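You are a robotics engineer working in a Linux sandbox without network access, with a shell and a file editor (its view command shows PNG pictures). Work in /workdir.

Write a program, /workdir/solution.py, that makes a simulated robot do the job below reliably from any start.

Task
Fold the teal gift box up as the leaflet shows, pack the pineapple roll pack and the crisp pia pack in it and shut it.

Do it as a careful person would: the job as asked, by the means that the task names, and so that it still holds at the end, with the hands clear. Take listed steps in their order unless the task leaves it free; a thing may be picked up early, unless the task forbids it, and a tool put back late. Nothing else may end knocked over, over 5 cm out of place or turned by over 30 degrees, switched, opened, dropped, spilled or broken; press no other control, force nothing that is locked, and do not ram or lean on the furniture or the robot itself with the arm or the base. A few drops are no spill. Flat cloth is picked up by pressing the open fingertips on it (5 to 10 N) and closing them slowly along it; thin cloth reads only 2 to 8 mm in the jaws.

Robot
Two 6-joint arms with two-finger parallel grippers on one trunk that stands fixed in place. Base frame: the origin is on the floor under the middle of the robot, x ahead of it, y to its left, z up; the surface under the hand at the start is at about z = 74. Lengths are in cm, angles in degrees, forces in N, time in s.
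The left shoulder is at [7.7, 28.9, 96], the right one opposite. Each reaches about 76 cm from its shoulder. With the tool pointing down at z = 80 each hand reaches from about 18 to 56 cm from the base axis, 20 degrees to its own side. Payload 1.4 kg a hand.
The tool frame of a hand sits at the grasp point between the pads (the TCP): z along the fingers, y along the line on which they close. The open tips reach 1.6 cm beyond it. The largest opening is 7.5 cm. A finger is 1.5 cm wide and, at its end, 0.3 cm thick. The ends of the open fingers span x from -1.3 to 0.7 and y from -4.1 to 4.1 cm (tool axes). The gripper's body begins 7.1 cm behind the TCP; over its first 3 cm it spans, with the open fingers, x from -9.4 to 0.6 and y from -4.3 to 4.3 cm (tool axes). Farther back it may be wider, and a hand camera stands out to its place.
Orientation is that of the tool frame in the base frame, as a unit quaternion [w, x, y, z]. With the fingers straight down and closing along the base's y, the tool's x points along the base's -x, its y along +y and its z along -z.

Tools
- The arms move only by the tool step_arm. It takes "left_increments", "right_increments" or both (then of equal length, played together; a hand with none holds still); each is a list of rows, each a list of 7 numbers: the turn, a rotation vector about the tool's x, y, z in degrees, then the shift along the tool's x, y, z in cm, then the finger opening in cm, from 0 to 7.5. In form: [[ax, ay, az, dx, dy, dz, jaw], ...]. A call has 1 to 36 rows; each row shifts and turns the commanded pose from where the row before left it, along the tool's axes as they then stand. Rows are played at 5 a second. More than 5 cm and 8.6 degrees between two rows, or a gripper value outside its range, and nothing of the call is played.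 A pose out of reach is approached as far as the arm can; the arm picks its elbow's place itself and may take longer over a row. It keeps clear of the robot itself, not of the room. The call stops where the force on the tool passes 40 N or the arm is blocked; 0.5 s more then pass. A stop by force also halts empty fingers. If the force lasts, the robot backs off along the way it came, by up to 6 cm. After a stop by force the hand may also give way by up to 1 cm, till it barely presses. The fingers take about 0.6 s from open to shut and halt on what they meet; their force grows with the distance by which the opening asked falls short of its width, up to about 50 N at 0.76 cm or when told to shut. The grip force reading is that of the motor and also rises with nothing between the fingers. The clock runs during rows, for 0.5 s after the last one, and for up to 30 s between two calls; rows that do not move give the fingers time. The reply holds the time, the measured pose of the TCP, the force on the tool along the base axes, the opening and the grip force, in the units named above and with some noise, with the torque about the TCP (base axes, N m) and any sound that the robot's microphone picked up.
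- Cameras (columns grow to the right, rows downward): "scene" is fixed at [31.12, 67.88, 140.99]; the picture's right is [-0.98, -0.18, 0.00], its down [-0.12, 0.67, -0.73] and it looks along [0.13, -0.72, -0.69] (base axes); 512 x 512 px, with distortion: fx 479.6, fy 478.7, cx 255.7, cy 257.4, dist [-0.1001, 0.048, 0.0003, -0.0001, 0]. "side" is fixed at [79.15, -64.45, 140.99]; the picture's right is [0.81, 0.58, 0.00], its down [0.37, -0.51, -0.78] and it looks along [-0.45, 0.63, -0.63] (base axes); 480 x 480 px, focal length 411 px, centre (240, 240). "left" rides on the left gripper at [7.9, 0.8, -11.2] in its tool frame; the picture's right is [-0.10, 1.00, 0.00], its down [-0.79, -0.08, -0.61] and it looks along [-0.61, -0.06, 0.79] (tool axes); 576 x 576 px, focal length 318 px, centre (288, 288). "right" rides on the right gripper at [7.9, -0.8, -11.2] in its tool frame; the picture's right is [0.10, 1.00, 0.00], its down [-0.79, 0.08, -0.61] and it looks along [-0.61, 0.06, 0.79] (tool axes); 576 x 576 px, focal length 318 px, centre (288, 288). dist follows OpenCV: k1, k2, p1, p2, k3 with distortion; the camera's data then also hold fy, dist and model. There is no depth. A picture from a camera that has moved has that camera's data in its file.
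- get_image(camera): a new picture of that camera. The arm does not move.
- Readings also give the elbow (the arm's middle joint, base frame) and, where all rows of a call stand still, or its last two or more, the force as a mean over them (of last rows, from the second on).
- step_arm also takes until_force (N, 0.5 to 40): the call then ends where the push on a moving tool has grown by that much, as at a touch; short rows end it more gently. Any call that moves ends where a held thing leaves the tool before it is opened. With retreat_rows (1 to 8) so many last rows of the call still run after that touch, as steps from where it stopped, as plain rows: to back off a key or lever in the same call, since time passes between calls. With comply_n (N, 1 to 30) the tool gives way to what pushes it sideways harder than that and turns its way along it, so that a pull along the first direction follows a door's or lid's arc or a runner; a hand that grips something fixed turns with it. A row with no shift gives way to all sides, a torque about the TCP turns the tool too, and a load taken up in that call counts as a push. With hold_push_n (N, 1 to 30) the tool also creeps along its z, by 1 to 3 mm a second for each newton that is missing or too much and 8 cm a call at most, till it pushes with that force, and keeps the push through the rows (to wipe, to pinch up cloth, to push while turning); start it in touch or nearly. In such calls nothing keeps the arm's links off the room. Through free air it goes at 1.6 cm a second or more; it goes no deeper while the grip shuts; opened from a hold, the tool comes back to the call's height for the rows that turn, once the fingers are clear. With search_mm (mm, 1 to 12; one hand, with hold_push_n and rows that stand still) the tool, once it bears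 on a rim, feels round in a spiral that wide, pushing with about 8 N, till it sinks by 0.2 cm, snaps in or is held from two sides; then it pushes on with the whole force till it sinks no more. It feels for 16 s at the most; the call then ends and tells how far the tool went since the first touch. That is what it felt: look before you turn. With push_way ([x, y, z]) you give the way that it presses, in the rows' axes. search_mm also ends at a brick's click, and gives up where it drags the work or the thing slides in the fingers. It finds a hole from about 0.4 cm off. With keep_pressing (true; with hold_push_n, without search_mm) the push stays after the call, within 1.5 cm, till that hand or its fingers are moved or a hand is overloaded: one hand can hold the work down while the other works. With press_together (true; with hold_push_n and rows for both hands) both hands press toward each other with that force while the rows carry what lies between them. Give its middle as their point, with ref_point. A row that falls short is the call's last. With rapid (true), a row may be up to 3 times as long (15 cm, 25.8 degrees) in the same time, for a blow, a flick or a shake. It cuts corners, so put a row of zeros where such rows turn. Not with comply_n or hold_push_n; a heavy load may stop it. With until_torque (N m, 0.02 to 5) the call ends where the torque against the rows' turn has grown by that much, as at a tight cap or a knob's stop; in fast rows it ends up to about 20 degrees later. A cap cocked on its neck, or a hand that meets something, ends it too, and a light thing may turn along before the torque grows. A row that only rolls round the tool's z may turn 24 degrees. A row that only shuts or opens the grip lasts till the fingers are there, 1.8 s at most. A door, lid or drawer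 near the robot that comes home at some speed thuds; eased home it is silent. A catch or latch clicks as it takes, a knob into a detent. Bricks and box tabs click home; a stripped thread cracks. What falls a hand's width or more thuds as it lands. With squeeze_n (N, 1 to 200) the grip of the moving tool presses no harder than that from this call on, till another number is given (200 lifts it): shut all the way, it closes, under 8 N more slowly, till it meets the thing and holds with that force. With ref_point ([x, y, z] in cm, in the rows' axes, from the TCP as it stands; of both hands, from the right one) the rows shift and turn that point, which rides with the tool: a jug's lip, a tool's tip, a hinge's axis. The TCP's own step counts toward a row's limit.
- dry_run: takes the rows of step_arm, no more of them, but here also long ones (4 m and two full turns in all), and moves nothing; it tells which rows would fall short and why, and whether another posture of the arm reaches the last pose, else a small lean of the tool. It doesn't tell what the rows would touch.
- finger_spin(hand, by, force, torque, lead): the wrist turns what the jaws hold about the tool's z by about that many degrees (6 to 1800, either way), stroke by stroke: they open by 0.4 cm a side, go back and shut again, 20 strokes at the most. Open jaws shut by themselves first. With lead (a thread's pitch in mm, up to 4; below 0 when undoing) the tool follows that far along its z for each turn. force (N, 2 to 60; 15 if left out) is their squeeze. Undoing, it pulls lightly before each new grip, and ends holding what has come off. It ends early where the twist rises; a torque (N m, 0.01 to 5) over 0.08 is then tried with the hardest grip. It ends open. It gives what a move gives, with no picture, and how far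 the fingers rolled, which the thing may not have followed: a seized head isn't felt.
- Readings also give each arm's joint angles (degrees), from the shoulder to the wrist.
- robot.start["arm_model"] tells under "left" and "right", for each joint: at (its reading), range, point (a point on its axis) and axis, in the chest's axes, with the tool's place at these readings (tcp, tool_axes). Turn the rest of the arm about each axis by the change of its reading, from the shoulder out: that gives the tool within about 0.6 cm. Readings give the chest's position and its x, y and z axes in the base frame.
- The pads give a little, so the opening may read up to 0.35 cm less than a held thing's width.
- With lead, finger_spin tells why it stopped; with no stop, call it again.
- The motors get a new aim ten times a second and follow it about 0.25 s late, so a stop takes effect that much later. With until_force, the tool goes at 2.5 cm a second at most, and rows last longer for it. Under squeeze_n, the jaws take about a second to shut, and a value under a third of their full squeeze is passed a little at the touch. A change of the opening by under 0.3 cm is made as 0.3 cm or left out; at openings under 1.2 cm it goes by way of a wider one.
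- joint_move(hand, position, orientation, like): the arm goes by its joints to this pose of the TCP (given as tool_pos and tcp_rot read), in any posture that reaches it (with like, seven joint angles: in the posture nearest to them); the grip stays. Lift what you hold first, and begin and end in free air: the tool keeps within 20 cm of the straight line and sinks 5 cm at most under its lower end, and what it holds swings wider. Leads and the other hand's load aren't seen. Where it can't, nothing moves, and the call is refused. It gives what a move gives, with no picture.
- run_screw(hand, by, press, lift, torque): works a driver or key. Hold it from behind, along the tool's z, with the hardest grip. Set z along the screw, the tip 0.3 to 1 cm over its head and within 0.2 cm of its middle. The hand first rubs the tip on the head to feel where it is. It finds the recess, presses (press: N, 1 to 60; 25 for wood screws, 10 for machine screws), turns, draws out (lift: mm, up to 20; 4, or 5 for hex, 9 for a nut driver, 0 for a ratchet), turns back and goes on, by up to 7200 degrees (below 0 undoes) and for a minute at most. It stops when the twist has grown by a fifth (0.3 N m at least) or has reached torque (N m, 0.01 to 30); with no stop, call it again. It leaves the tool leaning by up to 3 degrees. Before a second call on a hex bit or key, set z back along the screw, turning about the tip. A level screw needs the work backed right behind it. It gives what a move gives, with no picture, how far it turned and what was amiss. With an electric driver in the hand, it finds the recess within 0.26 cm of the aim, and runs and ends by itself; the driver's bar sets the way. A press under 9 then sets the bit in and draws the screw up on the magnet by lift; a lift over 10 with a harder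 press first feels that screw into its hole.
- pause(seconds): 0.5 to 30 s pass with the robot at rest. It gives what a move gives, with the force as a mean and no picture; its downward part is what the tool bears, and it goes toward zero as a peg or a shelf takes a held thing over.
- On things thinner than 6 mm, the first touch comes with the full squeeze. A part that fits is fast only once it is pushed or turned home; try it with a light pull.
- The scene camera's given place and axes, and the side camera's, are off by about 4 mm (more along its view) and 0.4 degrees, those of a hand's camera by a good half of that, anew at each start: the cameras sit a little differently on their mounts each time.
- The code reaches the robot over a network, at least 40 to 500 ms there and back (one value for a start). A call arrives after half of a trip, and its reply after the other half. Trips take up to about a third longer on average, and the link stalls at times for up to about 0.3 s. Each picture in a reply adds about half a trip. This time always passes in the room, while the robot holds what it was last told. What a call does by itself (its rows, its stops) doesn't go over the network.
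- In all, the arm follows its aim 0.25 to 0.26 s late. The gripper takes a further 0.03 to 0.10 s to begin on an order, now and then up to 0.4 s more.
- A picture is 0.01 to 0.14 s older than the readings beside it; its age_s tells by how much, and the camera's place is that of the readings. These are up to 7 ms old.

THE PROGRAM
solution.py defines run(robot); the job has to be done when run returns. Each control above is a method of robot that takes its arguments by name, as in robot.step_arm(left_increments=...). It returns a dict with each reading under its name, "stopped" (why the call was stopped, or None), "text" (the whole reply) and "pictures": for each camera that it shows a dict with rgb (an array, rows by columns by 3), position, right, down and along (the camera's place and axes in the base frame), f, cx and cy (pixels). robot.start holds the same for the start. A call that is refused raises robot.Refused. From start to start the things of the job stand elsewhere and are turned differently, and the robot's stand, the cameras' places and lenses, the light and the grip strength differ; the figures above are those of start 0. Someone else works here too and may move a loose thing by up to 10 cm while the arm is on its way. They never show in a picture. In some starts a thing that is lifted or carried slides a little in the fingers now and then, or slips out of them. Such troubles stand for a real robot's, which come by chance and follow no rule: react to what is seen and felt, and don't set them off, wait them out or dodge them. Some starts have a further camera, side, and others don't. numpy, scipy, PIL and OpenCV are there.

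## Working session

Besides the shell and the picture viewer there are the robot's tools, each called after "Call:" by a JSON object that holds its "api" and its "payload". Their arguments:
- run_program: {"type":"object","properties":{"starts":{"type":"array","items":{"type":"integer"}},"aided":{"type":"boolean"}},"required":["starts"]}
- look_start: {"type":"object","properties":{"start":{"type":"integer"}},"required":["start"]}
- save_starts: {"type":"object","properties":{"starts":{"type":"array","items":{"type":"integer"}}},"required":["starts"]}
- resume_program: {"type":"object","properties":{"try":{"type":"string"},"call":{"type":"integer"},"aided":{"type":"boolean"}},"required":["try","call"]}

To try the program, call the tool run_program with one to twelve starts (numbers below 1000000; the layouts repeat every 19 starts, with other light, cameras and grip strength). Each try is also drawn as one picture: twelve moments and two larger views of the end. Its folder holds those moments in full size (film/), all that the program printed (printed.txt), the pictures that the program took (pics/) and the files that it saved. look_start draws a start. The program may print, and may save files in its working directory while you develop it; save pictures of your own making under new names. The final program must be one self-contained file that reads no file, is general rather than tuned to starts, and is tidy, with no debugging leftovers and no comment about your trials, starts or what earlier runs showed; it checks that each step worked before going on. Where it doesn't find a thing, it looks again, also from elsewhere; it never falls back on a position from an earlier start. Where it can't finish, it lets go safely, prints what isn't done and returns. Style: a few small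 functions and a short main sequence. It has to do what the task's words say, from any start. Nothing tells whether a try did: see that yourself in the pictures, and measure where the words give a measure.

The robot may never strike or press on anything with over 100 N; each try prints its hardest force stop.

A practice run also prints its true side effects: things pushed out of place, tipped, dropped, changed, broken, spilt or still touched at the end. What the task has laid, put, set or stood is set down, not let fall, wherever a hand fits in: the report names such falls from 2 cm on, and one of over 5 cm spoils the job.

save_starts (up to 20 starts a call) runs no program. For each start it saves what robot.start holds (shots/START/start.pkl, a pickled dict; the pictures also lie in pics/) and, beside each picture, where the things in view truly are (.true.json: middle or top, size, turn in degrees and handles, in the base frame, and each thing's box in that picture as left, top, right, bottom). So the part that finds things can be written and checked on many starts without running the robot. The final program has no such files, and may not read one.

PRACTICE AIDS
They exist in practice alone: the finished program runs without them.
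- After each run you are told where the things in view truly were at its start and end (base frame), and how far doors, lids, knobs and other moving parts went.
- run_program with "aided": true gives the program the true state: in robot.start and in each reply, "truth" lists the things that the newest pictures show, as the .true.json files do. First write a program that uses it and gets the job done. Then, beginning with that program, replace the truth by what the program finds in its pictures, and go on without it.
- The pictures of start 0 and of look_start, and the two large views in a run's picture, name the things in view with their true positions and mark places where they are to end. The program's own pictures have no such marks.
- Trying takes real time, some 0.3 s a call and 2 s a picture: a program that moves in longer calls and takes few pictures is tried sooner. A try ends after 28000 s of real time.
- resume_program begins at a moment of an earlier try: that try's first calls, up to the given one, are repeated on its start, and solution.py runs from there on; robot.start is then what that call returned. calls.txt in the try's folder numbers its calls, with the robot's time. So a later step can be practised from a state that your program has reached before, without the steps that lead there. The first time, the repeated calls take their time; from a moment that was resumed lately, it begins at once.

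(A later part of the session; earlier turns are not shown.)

Call:
{"api": "resume_program", "payload": {"try": "079_start0", "call": 352, "aided": true}}

```text
start 0: the program ran to its end; ended at 619 s after 28 calls; force stops 0; side effects: gift mailer lid is still touched; picture: runs/080_start0/film.png
truly, at the start (base frame, cm): teal gift box middle [40.6, -2.6, 74.1], turned -77.0 degrees; pineapple roll pack middle [43.1, 26.3, 74.9], turned -55.0 degrees; teal gift box inside top [41.0, -2.5, 74.3], turned -77.0 degrees; crisp pia pack middle [38.5, -33.0, 74.9], turned 35.0 degrees; teal gift box right front ear middle [34.4, -14.9, 74.1], turned to -0.0 degrees (shut 90.0, open 0.0); teal gift box left front ear middle [29.7, 5.8, 74.1], turned to -0.0 degrees (shut 90.0, open 0.0); teal gift box left wall top middle [37.3, 11.8, 74.1], turned to 0.0 degrees (shut 90.0, open 0.0); teal gift box right outer wall middle [43.1, -13.7, 74.1], turned to -0.0 degrees (shut 90.0, open 0.0); teal gift box left outer wall middle [38.1, 8.5, 74.1], turned to -0.0 degrees (shut 90.0, open 0.0); teal gift box left inner wall middle [36.6, 15.0, 74.1], turned to 0.0 degrees (shut 90.0, open 0.0); teal gift box right wall top middle [43.9, -17.0, 74.1], turned to 0.0 degrees (shut 90.0, open 0.0); teal gift box right inner wall middle [44.6, -20.3, 74.1], turned to 0.0 degrees (shut 90.0, open 0.0); teal gift box front wall middle [31.9, -4.6, 74.1], turned to 0.0 degrees (shut 90.0, open 0.0); teal gift box right back ear middle [51.6, -11.0, 74.1], turned to 0.0 degrees (shut 90.0, open 0.0); teal gift box left back ear middle [46.9, 9.7, 74.1], turned to 0.0 degrees (shut 90.0, open 0.0); teal gift box back wall middle [49.4, -0.6, 74.1], turned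 to -0.0 degrees (shut 90.0, open 0.0)
truly, at the end (base frame, cm): teal gift box middle [37.8, 1.9, 74.1], turned -67.0 degrees; pineapple roll pack middle [37.7, 1.9, 75.2], turned 22.0 degrees; teal gift box inside top [38.2, 2.0, 74.3], turned -67.0 degrees; crisp pia pack middle [37.7, 1.9, 77.0], turned 23.0 degrees; teal gift box lid middle [42.7, 4.0, 86.0], turned to 2.9 degrees (shut 90.0, open 0.0); teal gift box left lid wing middle [37.8, 9.7, 85.9], turned to 89.1 degrees (shut 90.0, open 0.0); teal gift box tuck flap middle [40.0, 2.8, 92.6], turned to 66.9 degrees (shut 90.0, open 0.0); teal gift box back wall middle [43.2, 4.2, 77.2], turned to 91.2 degrees (shut 90.0, open 0.0); teal gift box left wall top middle [34.6, 9.2, 80.3], turned to 82.0 degrees (shut 90.0, open 0.0); teal gift box right lid wing middle [43.6, -3.6, 85.9], turned to 87.8 degrees (shut 90.0, open 0.0); teal gift box left inner wall middle [34.8, 8.9, 77.3], turned to 97.2 degrees (shut 90.0, open 0.0); teal gift box left outer wall middle [34.5, 9.5, 77.2], turned to 89.6 degrees (shut 90.0, open 0.0); teal gift box right wall top middle [41.0, -5.5, 80.3], turned to 82.0 degrees (shut 90.0, open 0.0); teal gift box left front ear middle [31.6, 7.9, 77.1], turned to 89.5 degrees (shut 90.0, open 0.0); teal gift box right back ear middle [44.0, -4.2, 77.0], turned to 89.5 degrees (shut 90.0, open 0.0); teal gift box right inner wall middle [40.9, -5.2, 77.3], turned to 97.3 degrees (shut 90.0, open 0.0)
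truly, parts that move: teal gift box right front ear turns from 90 (shut) to 0 (open) degrees: -0 at the start, -0 to 89.5 on the way, 89.5 at the end; teal gift box left front ear turns from 90 (shut) to 0 (open) degrees: -0 at the start, -0 to 89.5 on the way, 89.5 at the end; teal gift box left wall top turns from 90 (shut) to 0 (open) degrees: 0 at the start, 0 to 82 on the way, 82 at the end; teal gift box right outer wall turns from 90 (shut) to 0 (open) degrees: -0 at the start, -0 to 89.6 on the way, 89.6 at the end; teal gift box left outer wall turns from 90 (shut) to 0 (open) degrees: -0 at the start, -0 to 89.6 on the way, 89.6 at the end; teal gift box left inner wall turns from 90 (shut) to 0 (open) degrees: 0 at the start, 0 to 97.2 on the way, 97.2 at the end; teal gift box right wall top turns from 90 (shut) to 0 (open) degrees: 0 at the start, 0 to 82 on the way, 82 at the end; teal gift box right inner wall turns from 90 (shut) to 0 (open) degrees: 0 at the start, 0 to 97.3 on the way, 97.3 at the end
resume 591.5 591.5
#353  ([42.1, 2.1, 74.1], 1.0, 0) F=90 B=91 LFe=90 LO=90 LT=82 LI=97 RT=82 RI=97 LW=89 RW=88 tk=67
#360 4 [-0.12 -0.17  0.03] [ 4.9 -0.9 -0.2] ([41.5, 1.9, 74.2], 4.0, 0) F=90 B=91 LFe=90 RBe=90 LO=90 LT=82 LI=97 RT=82 lid=2 LW=89 RW=88 tk=67
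#363 9 [ 0.13 -0.07  0.04] [ 5.8 -1.   0.1] ([41.4, 1.9, 74.1], 4.0, 0) F=90 B=91 LFe=90 RBe=90 LO=90 LT=82 LI=97 RT=82 lid=4 LW=89 RW=88 tk=67
#366 14 [ 0.21 -0.05  0.07] [ 5.7 -1.7  1.1] ([41.3, 2.0, 74.1], 5.0, 0) F=90 B=91 LFe=90 RBe=90 LO=90 LT=82 LI=97 RT=82 lid=6 LW=89 RW=88 tk=67
#369 19 [ 0.    0.01 -0.02] [ 4.6 -0.8  1.3] ([40.9, 2.1, 74.1], 8.0, 0) F=90 B=91 LFe=90 RBe=90 LO=90 LT=82 LI=97 RT=82 lid=7 LW=89 RW=88 tk=67
#371 25 [ 0.16 -0.11  0.01] [5.4 1.7 0.9] ([40.5, 2.2, 74.1], 10.0, 0) F=90 B=91 LFe=90 RBe=90 LO=90 LT=82 LI=97 RT=82 lid=7 LW=89 RW=88 tk=67
#374 32 [-0.49  0.1  -0.45] [ 4.9 -0.3 -0.5] ([39.2, 2.2, 74.1], 17.0, 0) F=90 B=91 LFe=90 RBe=90 LO=90 LT=82 LI=97 RT=82 lid=5 LW=89 RW=88 tk=67
#377 40 [ 0.06  0.14 -0.17] [ 3.8 -1.1  0.1] ([38.6, 2.1, 74.1], 21.0, 0) B=91 LFe=90 RBe=90 LO=90 LT=82 LI=97 RT=82 RI=97 lid=3 LW=89 RW=88 tk=67
#380 50 [-0.1   0.02 -0.11] [ 4.2 -1.2  0. ] ([37.8, 1.9, 74.1], 23.0, 0) B=91 LFe=90 RBe=90 LO=90 LT=82 LI=97 RT=82 RI=97 lid=3 LW=89 RW=88 tk=67
```

```bash
cd /workdir; cat solution.py; cat dev/steps.py
```

```text
import sys; sys.path.insert(0,'/workdir/dev')
from h import *; from steps import *
def run(robot):
    b=Dev(robot,parent='079'); H,G=b.hands
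    b.see(); box=b.box; withdraw(H)
    at=lambda lid,off=.45,y=4:box@hand_at(apply(panel_pose('lid',{'back':90,'lid':lid}),(20,y,.15-off)),attitude(-80,50,-10))
    H.move(at(0,2,17),at(0,2),jaw=0,slack=3); H.settle()
    for w in 4,9,14,19,25,32,40,50:
        H.move(at(w),step=.5); H.settle(.2,1); b.see('%s %s %s'%(w,b.err(H),H.force))
from model import *
UP=lambda h: frame(origin=(0,0,h))
def rest_pose(H): return frame(attitude(-H.sign*20,10),(30,H.sign*30,TABLE+21))
def withdraw(H):
    H.move(UP(max(TABLE+16-H.goal[2,3],0))@H.goal, rest_pose(H), step=4, slack=6)
def shift_blank(b,goal):
    def peg(H,box,y,z): return hand_at(apply(box,(12.3+.4*(y-9),H.sign*y,z)),attitude(-H.sign*90,30,H.sign*40))
    play({H:H.plan(peg(H,b.box,11,7),peg(H,b.box,11,1.2),jaw=0) for H in b.hands})
    play({H:H.plan(peg(H,b.box,11,.1),step=.5,push=-3*EZ) for H in b.hands})
    print([b.err(H) for H in b.hands])
    d,a=gap(b.box,goal); n=int(max(d/1.,a/3))+2
    play({H:H.plan(peg(H,b.box,8.7,.1),*[peg(H,blend(b.box,goal,s),8.7,.1) for s in np.arange(1,n+1)/n],push=-3*EZ) for H in b.hands})
    print([b.err(H) for H in b.hands])
    for H in b.hands: H.settle(.3,2)
    print([b.err(H) for H in b.hands])
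    play({H:H.plan(peg(H,goal,10.5,.3),peg(H,goal,10.5,7)) for H in b.hands})
def pry(b,H,edge,out,heading,pitch=15,top=38,F=22):
    out=np.array([*out,0.]); s=np.sign(turn(EZ,heading)@EY@out); foot=np.array([*edge,.3])+out*(.7-OPEN)
    def at(z,lift,width=OPEN): return b.box@hand_at(foot+z*EZ,attitude(heading,pitch,s*lift),-s*width/2)
    H.move(at(6,-1.5),at(1.2,-1.5),jaw=OPEN,squeeze_n=200); H.settle()
    H.move(at(.1,-1.5),at(0,-1.5),push=[-3*EZ,-F*EZ],step=.5); e=b.err(H)
    H.move(at(0,1.5,6.8),push=-F*EZ,jaw=0,swing=.5,squeeze_n=4); w=H.width
    H.move(at(0,top,6.7),push=-F*EZ,swing=3,squeeze_n=8); b.state('pry err %s w %.2f %.2f'%(e,w,H.width))
    H.move(at(.2,top,6.6),at(2,top),at(8,top/2),jaw=OPEN,squeeze_n=200)
def hold(b,H,point,rotation,force=20,jaw=OPEN,tilt=(0,0)):
    at=lambda z:b.box@hand_at((*point,z),rotation)
    H.move(at(7),at(1.3),jaw=jaw); H.move(at(.4),at(.2),push=[-3*EZ,(*tilt,-force)],step=.5)
def release(H,up=7): H.move(UP(.3)@H.goal,UP(up)@H.goal)
def crease(length,angle): return .022*length*min(angle,.37*angle+8.2)
def sweep(b,H,hinge,out,width,length,rotation,end,r=None,pre=11):
    """hinge on the table"""
    r=r or width-1.2; out=np.array([*out,0.]); o=np.array([*hinge,.15]); Rb=b.box[:3,:3]
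    def along(a): return np.cos(np.radians(a))*out+np.sin(np.radians(a))*EZ
    def at(a,r): return b.box@hand_at(o+r*along(a)-.55*along(a+90),rotation)
    low=lambda r,z:b.box@hand_at(o+r*out+(z-.15)*EZ,rotation)
    H.move(low(width+1.2,7),low(width+1.2,1.2),jaw=0); H.move(low(width+1,.3),step=.5); H.settle()
    H.move(low(r,.3),step=.5); b.state('under %s'%b.err(H))
    A=np.linspace(15,end,15)
    H.move(*[at(a,r) for a in A],push=[Rb@along(a+90)*crease(length,a)/r for a in A]); b.state('swept %s'%b.err(H))
    H.settle(); b.state('settled %s'%b.err(H))
    return at
def lid_frame(wall,lid):
    """lid frame in box frame: origin at lid hinge, x along the lid"""
    return frame(turn(EY,-wall),(5.85,0,.15))@frame(turn(EY,-lid),(6.1,0,0))
def back_at(b,w,d,y,pitch=0,lean=55,off=.55): return b.box@hand_at(apply(lid_frame(w,0),(d,y,-off)),attitude(0,pitch,-lean))
def back_force(b,w,d,side=0): return b.box[:3,:3]@(turn(EY,-w)@EZ*(crease(16,w)+9*np.cos(np.radians(w)))/(6.1+d)-side*EY)
def back_wall1(b):
    L,R=b.hands
    def at(w,y,d=3.8,off=.25,lid=0): return b.box@hand_at(apply(lid_frame(w,lid),(d,y,-off)),attitude(0,max(10-w/5,0),-55))
    hold(b,R,(-2.2,-4),attitude(75,30),15,jaw=6.5); b.see('held')
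    L.move(UP(7)@at(0,13.2,4.3,-.15),UP(1)@at(0,13.2,4.3,-.15),jaw=0); L.move(at(0,13,4.3,-.25),step=.5); L.settle()
    L.move(at(0,11,4.3,-.25),at(0,9.8,4.3,-1),at(0,8.5,4,-.7),at(0,7.2,3.8,-.3),push=-2*EY,step=.5); b.state('under %s'%b.err(L))
    for W in ([8,15,22],[32,42,55],[68,80,92]):
        L.move(*[at(w,6.8,lid=w/7) for w in W],push=[back_force(b,w,3.8,2) for w in W],step=1); b.state('%s %s'%(W[-1],b.err(L)))
    L.settle(.6,1); b.state('settled %s %s'%(b.err(L),L.trim))
    L.move(at(75,6.8),at(55,7),at(38,7.3),at(36,10,3.8,1),at(36,14,3.8,1)); b.see('back')
    release(R)
def bulldoze(b,H,goal):
    at=lambda box,x,z:box@hand_at((x,0,z),attitude(0,25))
    H.move(at(b.box,3,7),at(b.box,4.5,1.5),jaw=OPEN); H.move(at(b.box,4.8,.4),step=.5,push=-2*EZ)
    H.move(at(b.box,6,.4),at(goal,6,.4),step=1,push=[(1,0,-2),(2,0,-2)]); H.settle(.4,1); b.see('pushed %s'%b.err(H))
    H.move(at(goal,6,1),at(goal,6,2),at(goal,4,8),step=1); b.see()
def back_wall2(b):
    L,R=b.hands; at=lambda *a:back_at(b,*a)
    hold(b,R,(-4.2,-4.6),attitude(-42,2,54),12,jaw=0,tilt=(2,2)); b.see('held %s'%b.where(R))
    L.move(at(38,3,14,5,55,3),at(38,2.5,4.8,5,55,3))
    for way in ([(48,2.5,3),(60,2.5,0),(72,2.3,0),(85,2,0),(100,1.3,0)],[(115,.3,0),(130,-.5,0),(143,-.7,0)]):
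        L.move(*[at(w,d,4.8,p,52) for w,d,p in way],push=[back_force(b,w,d) for w,d,p in way]); b.state('%s %s'%(way[-1][0],b.err(L)))
    L.settle(.2); b.state('settled %s %s'%(b.err(L),L.trim)); b.snap('side')
    L.move(*[at(w,0,4.8,0,52) for w in (125,105,85,70)],at(65,1,4.8,0,52,2.5),at(65,2,14,0,52,2.5)); b.see('done')
    R.move(UP(.3)@R.goal,UP(6)@R.goal); b.see('free',snap=True)
def front_wall(b,end=143,y=-2):
    L,R=b.hands; Rb=b.box[:3,:3]
    along=lambda a:turn(EY,a)@-EX
    def pose(p,lean,pitch=25): return b.box@hand_at(p,attitude(90,pitch,-lean),1.2)
    def at(a,r,off=.1): return pose((-5.85,y,.15)+r*along(a)-off*along(a+90),np.interp(a,(30,90,140),(19,32,46)),np.interp(a,(60,120),(25,40)))
    def rep(t): b.look('right'); b.state('%s %s %s'%(t,b.where(R,1.2),R.force))
    R.move(pose((-13,y,7),17),pose((-13,y,1.5),17),jaw=2.4)
    hold(b,L,(2.8,1.3),attitude(-75,42),13,jaw=0)
    R.move(pose((-12.8,y,.4),17),step=.5); R.settle(.3,1); rep('down')
    for A in ([3,10,20,30],[40,50,60,70],[80,90,100,110],np.linspace(120,end,4)):
        R.move(*[at(a,4.8) for a in A],step=1,push=[Rb@(along(a+90)*crease(16,a)/np.interp(a,(50,90),(6,4.8))-along(a)*np.interp(a,(50,90),(1.5,0))) for a in A]); rep(A[-1])
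    R.settle(.2); b.see('settled %s'%b.err(R),snap=True)
    R.move(*[at(a,4.8) for a in (125,105,90,75)],at(68,5.5,.5),UP(6)@at(68,5.5,.5)); b.see('done',snap=True)
def ear_grip(wall,H,u=3.5,v=3.2,slant=58):
    """tool pose on the flat blank"""
    up,out=(EX if wall=='back' else -EX),H.sign*EY; c,s=np.cos(np.radians(slant)),np.sin(np.radians(slant))
    z,x=-c*up-s*out,c*out-s*up
    return hand_at((5.85+u)*up+(8+v)*out+.15*EZ,np.c_[x,np.cross(z,x),z])
def twist_wall(b,H,wall,start,end=157,squeeze=30,bend=12,first=None,leave=85,dwell=20,**grip):
    box=b.box; n=f'{H.side} {wall} ear'; G=ear_grip(wall,H,**grip); first=first or start; start=max(start,27)
    def at(w,back=0,sink=0):
        e=np.interp(w,(first,90,157),(bend,0,-22))
        return UP(-sink)@box@panel_pose(n,{wall:w,n:e})@frame(origin=(0,H.sign*back,0))@G
    def near(back): return hand_at(apply(box@panel_pose(n,{wall:start})@frame(origin=(0,H.sign*back,0))@G,TIP),at(first)[:3,:3])
    H.move(UP(4)@at(75,6),UP(2)@near(3.5),jaw=2.6); H.move(near(3.5),step=1); H.settle(.2,2); H.move(near(0),step=1); H.settle(.3,1)
    H.grip(0,squeeze); b.see('pinched %.2f'%H.width)
    H.move(*[at(w,0,.2) for w in np.linspace(first,end,14)],push=-3*EZ,slack=1); H.settle(.2,1)
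    b.robot.pause(seconds=dwell); b.see('settled %s %s'%(b.err(H),np.round(gap(H.true_pose(),H.goal),1)))
    bend=0; H.move(*[at(w,0,.2) for w in np.linspace(end,leave,8)[1:]],push=-EZ,slack=1)
    H.move(at(leave),jaw=2.6,rest=3); H.move(at(leave,4),UP(5)@at(leave,6)); b.see('free')
def carry(b,H,wall,goal,slant=53):
    c,s=np.cos(np.radians(slant)),np.sin(np.radians(slant)); out=H.sign*EY; z,x=-c*EX-s*out,c*out-s*EX
    at=lambda box,y,off=0,w=wall:box@panel_pose('lid',{'back':w})@hand_at((17.2,H.sign*y,.15+off),np.c_[x,np.cross(z,x),z])
    H.move(at(b.box,14,1),jaw=6,slack=3); H.move(at(b.box,5.5,1),at(b.box,5.5),step=1.5,slack=3); H.settle(.3,1); b.see('around')
    H.grip(0,40); b.see('pinched %.2f'%H.width,snap=True)
    H.move(at(goal,5.5,0,88),step=1); H.settle(.2,2); b.see('carried')
    H.grip(5); H.move(at(goal,14,0,85),slack=3); b.see('free')
def lid_grip(H,box,wall,y=5.5,off=0,slant=63):
    c,s=np.cos(np.radians(slant)),np.sin(np.radians(slant)); out=H.sign*EY; z,x=-c*EX-s*out,c*out-s*EX
    return box@panel_pose('lid',{'back':wall})@hand_at((17.2,H.sign*y,.15+off),np.c_[x,np.cross(z,x),z])
def hold_lid(b,H,wall,force=5,to=88):
    at=lambda *a:lid_grip(H,b.box,*a); wall=max(wall,74)
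    H.move(at(wall,14,.5),jaw=6,slack=3,squeeze_n=200); H.move(at(wall,5.5,.3),at(wall),step=1.5,slack=3); H.settle(.3,1)
    H.grip(0,50); H.move(UP(-.1)@at(to),push=-force*EZ,step=.5); H.settle(.4,1); b.see('held %.2f %s'%(H.width,b.err(H)))
def free_lid(b,H):
    H.move(H.goal,rest=2); H.grip(5); H.move(frame(origin=8.5*H.sign*b.box[:3,1])@H.goal,slack=3)
EAR_WAY={'back':[(8.8,13.1,2.6,90,57,0),(5.6,13.1,2.6,90,57,0),(3.3,12.2,2.6,85,55,5),(2.1,10.4,2.7,75,52,5),(1.9,8.2,2.7,65,50,5),(2.3,6.3,2.5,55,50,5),(3.4,5,2.2,45,50,5)],
 'front':[(-9,12.8,1.3,90,48,22),(-5.6,12.8,1.3,90,48,22),(-3.8,12.1,1.8,90,48,18),(-2.6,10.5,2.6,90,50,10),(-2.3,8.3,2.9,90,50,3),(-2.8,6.3,2.7,90,50,0),(-3.9,4.9,2.3,90,50,0)]}
def fold_ear(b,H,wall):
    s=H.sign; way=EAR_WAY[wall]; d=1 if wall=='back' else -1
    def at(x,y,z,heading,pitch,lean): return b.box@hand_at((x,s*y,z),attitude(-s*heading,pitch,s*lean))
    H.move(at(way[0][0],17,7,*way[0][3:]),at(*way[0]),jaw=0,squeeze_n=200); H.settle(.3,1)
    E=np.radians([0,10,35,60,90,120,150]); P=[crease(5.5,np.degrees(e))/4.3*np.array([-d*np.cos(e),-s*np.sin(e),0]) for e in E]
    H.move(*[at(*w) for w in way[:5]],push=P[:5],step=1); b.see('ear 90 %s'%b.err(H))
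    H.move(*[at(*w) for w in way[5:]],push=P[5:],step=1); H.settle(.2,2); b.see('over %s'%b.err(H))
    H.move(*[at(*w) for w in way[5:2:-1]],at(d*1.5,12,9,80,45,0),step=1); b.see('out')
def nudge_front(b,H):
    s=H.sign; at=lambda x,z:b.box@hand_at((x,s*5,z),attitude(-s*90,35,s*12))
    H.move(at(-10.5,10),at(-10,4),jaw=0); H.move(at(-6.6,4),step=1,push=EX); H.settle(.3,1); b.see('nudged %s'%b.err(H))
    H.move(at(-8.5,4.2),at(-9,10),step=.8); b.see()
def side_wall(b,H,G):
    s=H.sign
    def at(y,z,lean,jaw):
        deep=np.interp(z,(1.5,4.6),(1,0))*(y<9)
        return b.box@hand_at((-2.1+.8*deep,s*y,z),attitude(0,np.interp(y,(14,19.5),(36-5*deep,20)),-s*lean),-s*jaw/2)
    def go(way,**k): H.move(*[at(*w[:4]) for w in way],jaw=[w[3] for w in way],push=[(0,-s*w[4],w[5]) for w in way],**k)
    H.move(at(22.3,7,45,0),at(22.3,.9,45,0),jaw=0,squeeze_n=200); H.settle(.2,2)
    H.move(at(21.3,.55,45,0),at(19.6,.55,45,0),at(19,1.2,45,0),step=.7)
    go([(18.6,3,45,0,.3,.5),(17.8,5.2,45,0,.5,.6),(16.2,7.6,42,3,.7,.5),(13.8,9.3,38,6,.8,.2),(11.3,10.3,36,6,.9,0),(8.6,10.6,35,6.5,1,-.4),(6.3,10.3,33,6.5,1,-.7),(4.5,9.5,32,6.5,.8,-1.1)],step=1); b.see('90 %s'%b.err(H))
    G.move(UP(-.1)@lid_grip(G,b.box,90),push=-5*EZ,step=.5); G.settle(.3,1); b.see('square %s'%b.err(G))
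    go([(3.6,8.2,28,6.5,.5,-1.6),(3.3,6.7,24,6.2,0,-2.2),(3.7,4.6,13,5.2,0,-2),(5,2.6,4,3.8,0,-1.5),(5.7,1.6,0,3,0,-1)],step=.7); H.settle(.3,1); b.see('250 %s'%b.err(H))
    H.heard=''
    for squeeze in (28,38,50):
        H.move(at(7.8,1.5,0,0),jaw=0,squeeze_n=squeeze,rest=5); w=H.width
        H.move(at(7.9,1.4,-14,0),push=-8*EZ,swing=2.5,rest=3); b.see('squeezed %.2f %.2f'%(w,H.width))
        if H.heard.count('click')>1: break
    H.move(at(7.9,1.5,0,0),jaw=2.5,rest=2); H.move(UP(8)@H.goal); b.see('free')
def pack(b,H,name,level,squeeze=4):
    s=H.sign; b.see(cam=H.side); t=next(t for t in b.truth if name in t['name']); h=(t['yaw']-s*10+90)%180-90+s*10
    at=lambda z:frame(turn(EZ,h),(*t['centre'][:2],TABLE))@hand_at((-1.4,0,z),attitude(0,31))
    H.move(at(9),at(3.5),jaw=OPEN,squeeze_n=200); H.settle(.2,2); H.move(at(.45),step=1.5); H.settle(.3,1)
    H.grip(0,squeeze,7); w=H.width; f=b.last[H.side+'_gripper_force']; b.snap(H.side)
    put=lambda x,y,z:b.box@hand_at((x-1.4,s*y,z),attitude(0,31))
    H.move(at(3),at(11),put(-3,16,11),put(-3,0,10),put(.2,0,8),step=2.5); H.settle(.2,2); b.see('above %.2f %.2f %s %s'%(w,H.width,f,H.force))
    H.move(put(.2,0,level+1.5),step=1.5); H.move(put(.4,0,level+.4),step=.5,push=-EZ); b.see('down %s'%b.err(H))
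    H.grip(6.4); H.move(put(.4,0,7),put(-3,0,11),put(-3,16,13)); withdraw(H); b.look('side'); print([(t['centre'],t['yaw'],t['tilt']) for t in b.truth if 'pack' in t['name']])
def tuck_grip(H,box,k=0,lid=1,r=1.5,off=0,slant=50):
    c,s=np.cos(np.radians(slant)),np.sin(np.radians(slant)); out=H.sign*EY; z,x=-c*EX-s*out,c*out-s*EX
    return box@panel_pose('tuck',{'back':89,'lid':lid,'tuck':k})@hand_at((23.4+r,H.sign*4.3,.15+off),np.c_[x,np.cross(z,x),z])
def hold_tuck(b,H):
    at=lambda **k:tuck_grip(H,b.box,**k)
    H.move(frame(origin=(-6,H.sign*13,0))@at(r=2),frame(origin=7*H.sign*b.box[:3,1])@at(r=2),jaw=5,squeeze_n=200,slack=2); H.move(at(),step=1.5); H.settle(.3,1)
    H.grip(0,50); H.move(UP(-.1)@at(),push=-4*EZ); b.see('held %.2f %s'%(H.width,b.err(H)))
def free_tuck(b,H):
    H.move(H.goal,rest=2); H.grip(4); H.move(frame(origin=7*H.sign*b.box[:3,1]+2*EZ)@H.goal,frame(origin=(-6,H.sign*14,2))@H.goal,rest_pose(H),slack=3)
WING_WAY=[(8.6,11.6,90,0),(5.6,11.6,90,0),(3.4,11,85,5),(2.1,9.6,75,5),(1.9,7.4,65,5),(2.2,5.5,55,5),(3.5,4.1,45,5)]
def fold_wing(b,H,dwell=12):
    s=H.sign; way=WING_WAY
    def at(x,y,heading,lean): return b.box@hand_at((x,s*y,12.3),attitude(-s*heading,57,s*lean))
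    H.move(at(3,17,90,0),at(8.6,15.5,90,0),at(*way[0]),jaw=0,squeeze_n=200); H.settle(.3,1)
    E=np.radians([0,10,35,60,90,120,150]); P=[crease(10.7,np.degrees(e))/4*np.array([-np.cos(e),-s*np.sin(e),0]) for e in E]
    H.move(*[at(*w) for w in way[:5]],push=P[:5],step=1); b.see('wing 90 %s'%b.err(H))
    H.move(*[at(*w) for w in way[5:]],push=P[5:],step=1); H.settle(.2,2); b.robot.pause(seconds=dwell); b.see('over %s'%b.err(H))
    H.move(*[at(*w) for w in way[5:3:-1]],at(-.5,8,70,5),at(-1,15,80,0),step=1); b.see('out')
def tuck_point(lid,k,y,r=3.2,off=.4): return apply(panel_pose('tuck',{'back':89.5,'lid':lid,'tuck':k}),(23.4+r,y,.15-off))
def tuck_force(lid,k):
    p=tuck_point(lid,k,0); J=np.degrees(np.array([tuck_point(lid+1,k,0)-p,tuck_point(lid,k+1,0)-p]))
    return np.linalg.pinv(J)@(crease(14.4,max(lid,0))-4*np.sin(np.radians(lid+9)),crease(13.4,k))
def close_lid(b,G,H):
    s=H.sign; rot=attitude(-s*72,50,s*17); box=b.box
    at=lambda lid,k,off=.2,jaw=0:box@hand_at(tuck_point(lid,k,s*2.8,3.,off),rot,s*jaw/2)
    force=lambda *w:box[:3,:3]@tuck_force(*w)
    def drag(way,jaw=0): return H.plan(*[at(*w,jaw=jaw) for w in way],jaw=jaw,push=[force(*w) for w in way],step=.8)
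    H.move(frame(origin=(-3,s*17,3))@at(0,85),slack=3)
    G.move(*[UP(-.1)@tuck_grip(G,box,k,-2) for k in np.linspace(10,86,8)],push=-4*EZ,slack=2); G.settle(.3,1); b.see('bent %s'%b.err(G)); box=b.box
    H.move(frame(origin=(0,s*7,3))@at(-1,84,.2,4.5),at(-1,84,2.2,4.5),jaw=4.5,squeeze_n=200); H.settle(.2,2)
    H.move(at(-1,86,.2,4.5),step=.7); H.move(at(-1,90,.2,4.5),at(-1,92,.2,2.7),jaw=[4.5,2.7],push=force(0,90),step=.5); b.see('touch %s'%b.err(H))
    G.move(UP(-.2)@G.goal,jaw=1.4,rest=3); b.see('opened %s'%b.err(H))
    G.move(G.goal@frame(origin=(0,0,-6)),frame(origin=-s*7*box[:3,1]+3*EZ)@G.goal@frame(origin=(0,0,-6)),slack=3); b.see('let go %s'%b.err(H))
    play({H:drag([(-1,100),(3,108)],2.7)}); b.see('over %s'%b.err(H))
    play({H:drag([(12,110),(24,112),(38,113)],2.7)}); H.settle(.2,1); b.see('38 %s'%b.err(H))
    stop=lambda x,y,z:box@hand_at((x,-s*y,z),attitude(s*87,42,s*10))
    G.move(stop(2,17,15),stop(7.8,11,9),stop(7.8,-2,5),jaw=0,slack=2); G.move(stop(6.6,-2,4.7),step=.5); G.settle(.2,1); b.see('stop %s'%b.err(G))
    play({H:drag([(46,115),(54,116)],2.7),G:G.plan(stop(6.5,-2,4.7),push=-2*box[:3,0])}); H.settle(.2,2); b.see('54 %s'%b.err(H),snap=True)
    play({H:drag([(62,116),(70,112)],2.7)}); H.settle(.3,1); b.see('70 %s'%b.err(H),snap=True)
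    play({H:H.plan(at(70,110,1.2,2.7),at(70,110,2.5,2.7),UP(6)@at(70,110,2.5,2.7),step=.7),G:G.plan(stop(8,-2,5))}); G.move(stop(7.8,11,10),slack=2); withdraw(G); b.see('released')
    top=lambda lid,off:b.box@hand_at(apply(panel_pose('lid',{'back':90,'lid':lid}),(21.5,s*1.2,.15-off)),attitude(-s*75,35,s*8))
    H.move(top(68,2.5),jaw=0); H.move(top(70,.3),top(80,.3),top(90,.3),push=[-EZ,-3*EZ,-7*EZ],step=.7); b.robot.pause(seconds=5); b.see('pressed %s'%b.err(H))
    H.move(top(90,1),top(90,8)); withdraw(H); b.see('end',snap=True); b.robot.pause(seconds=20); b.see('later')
```

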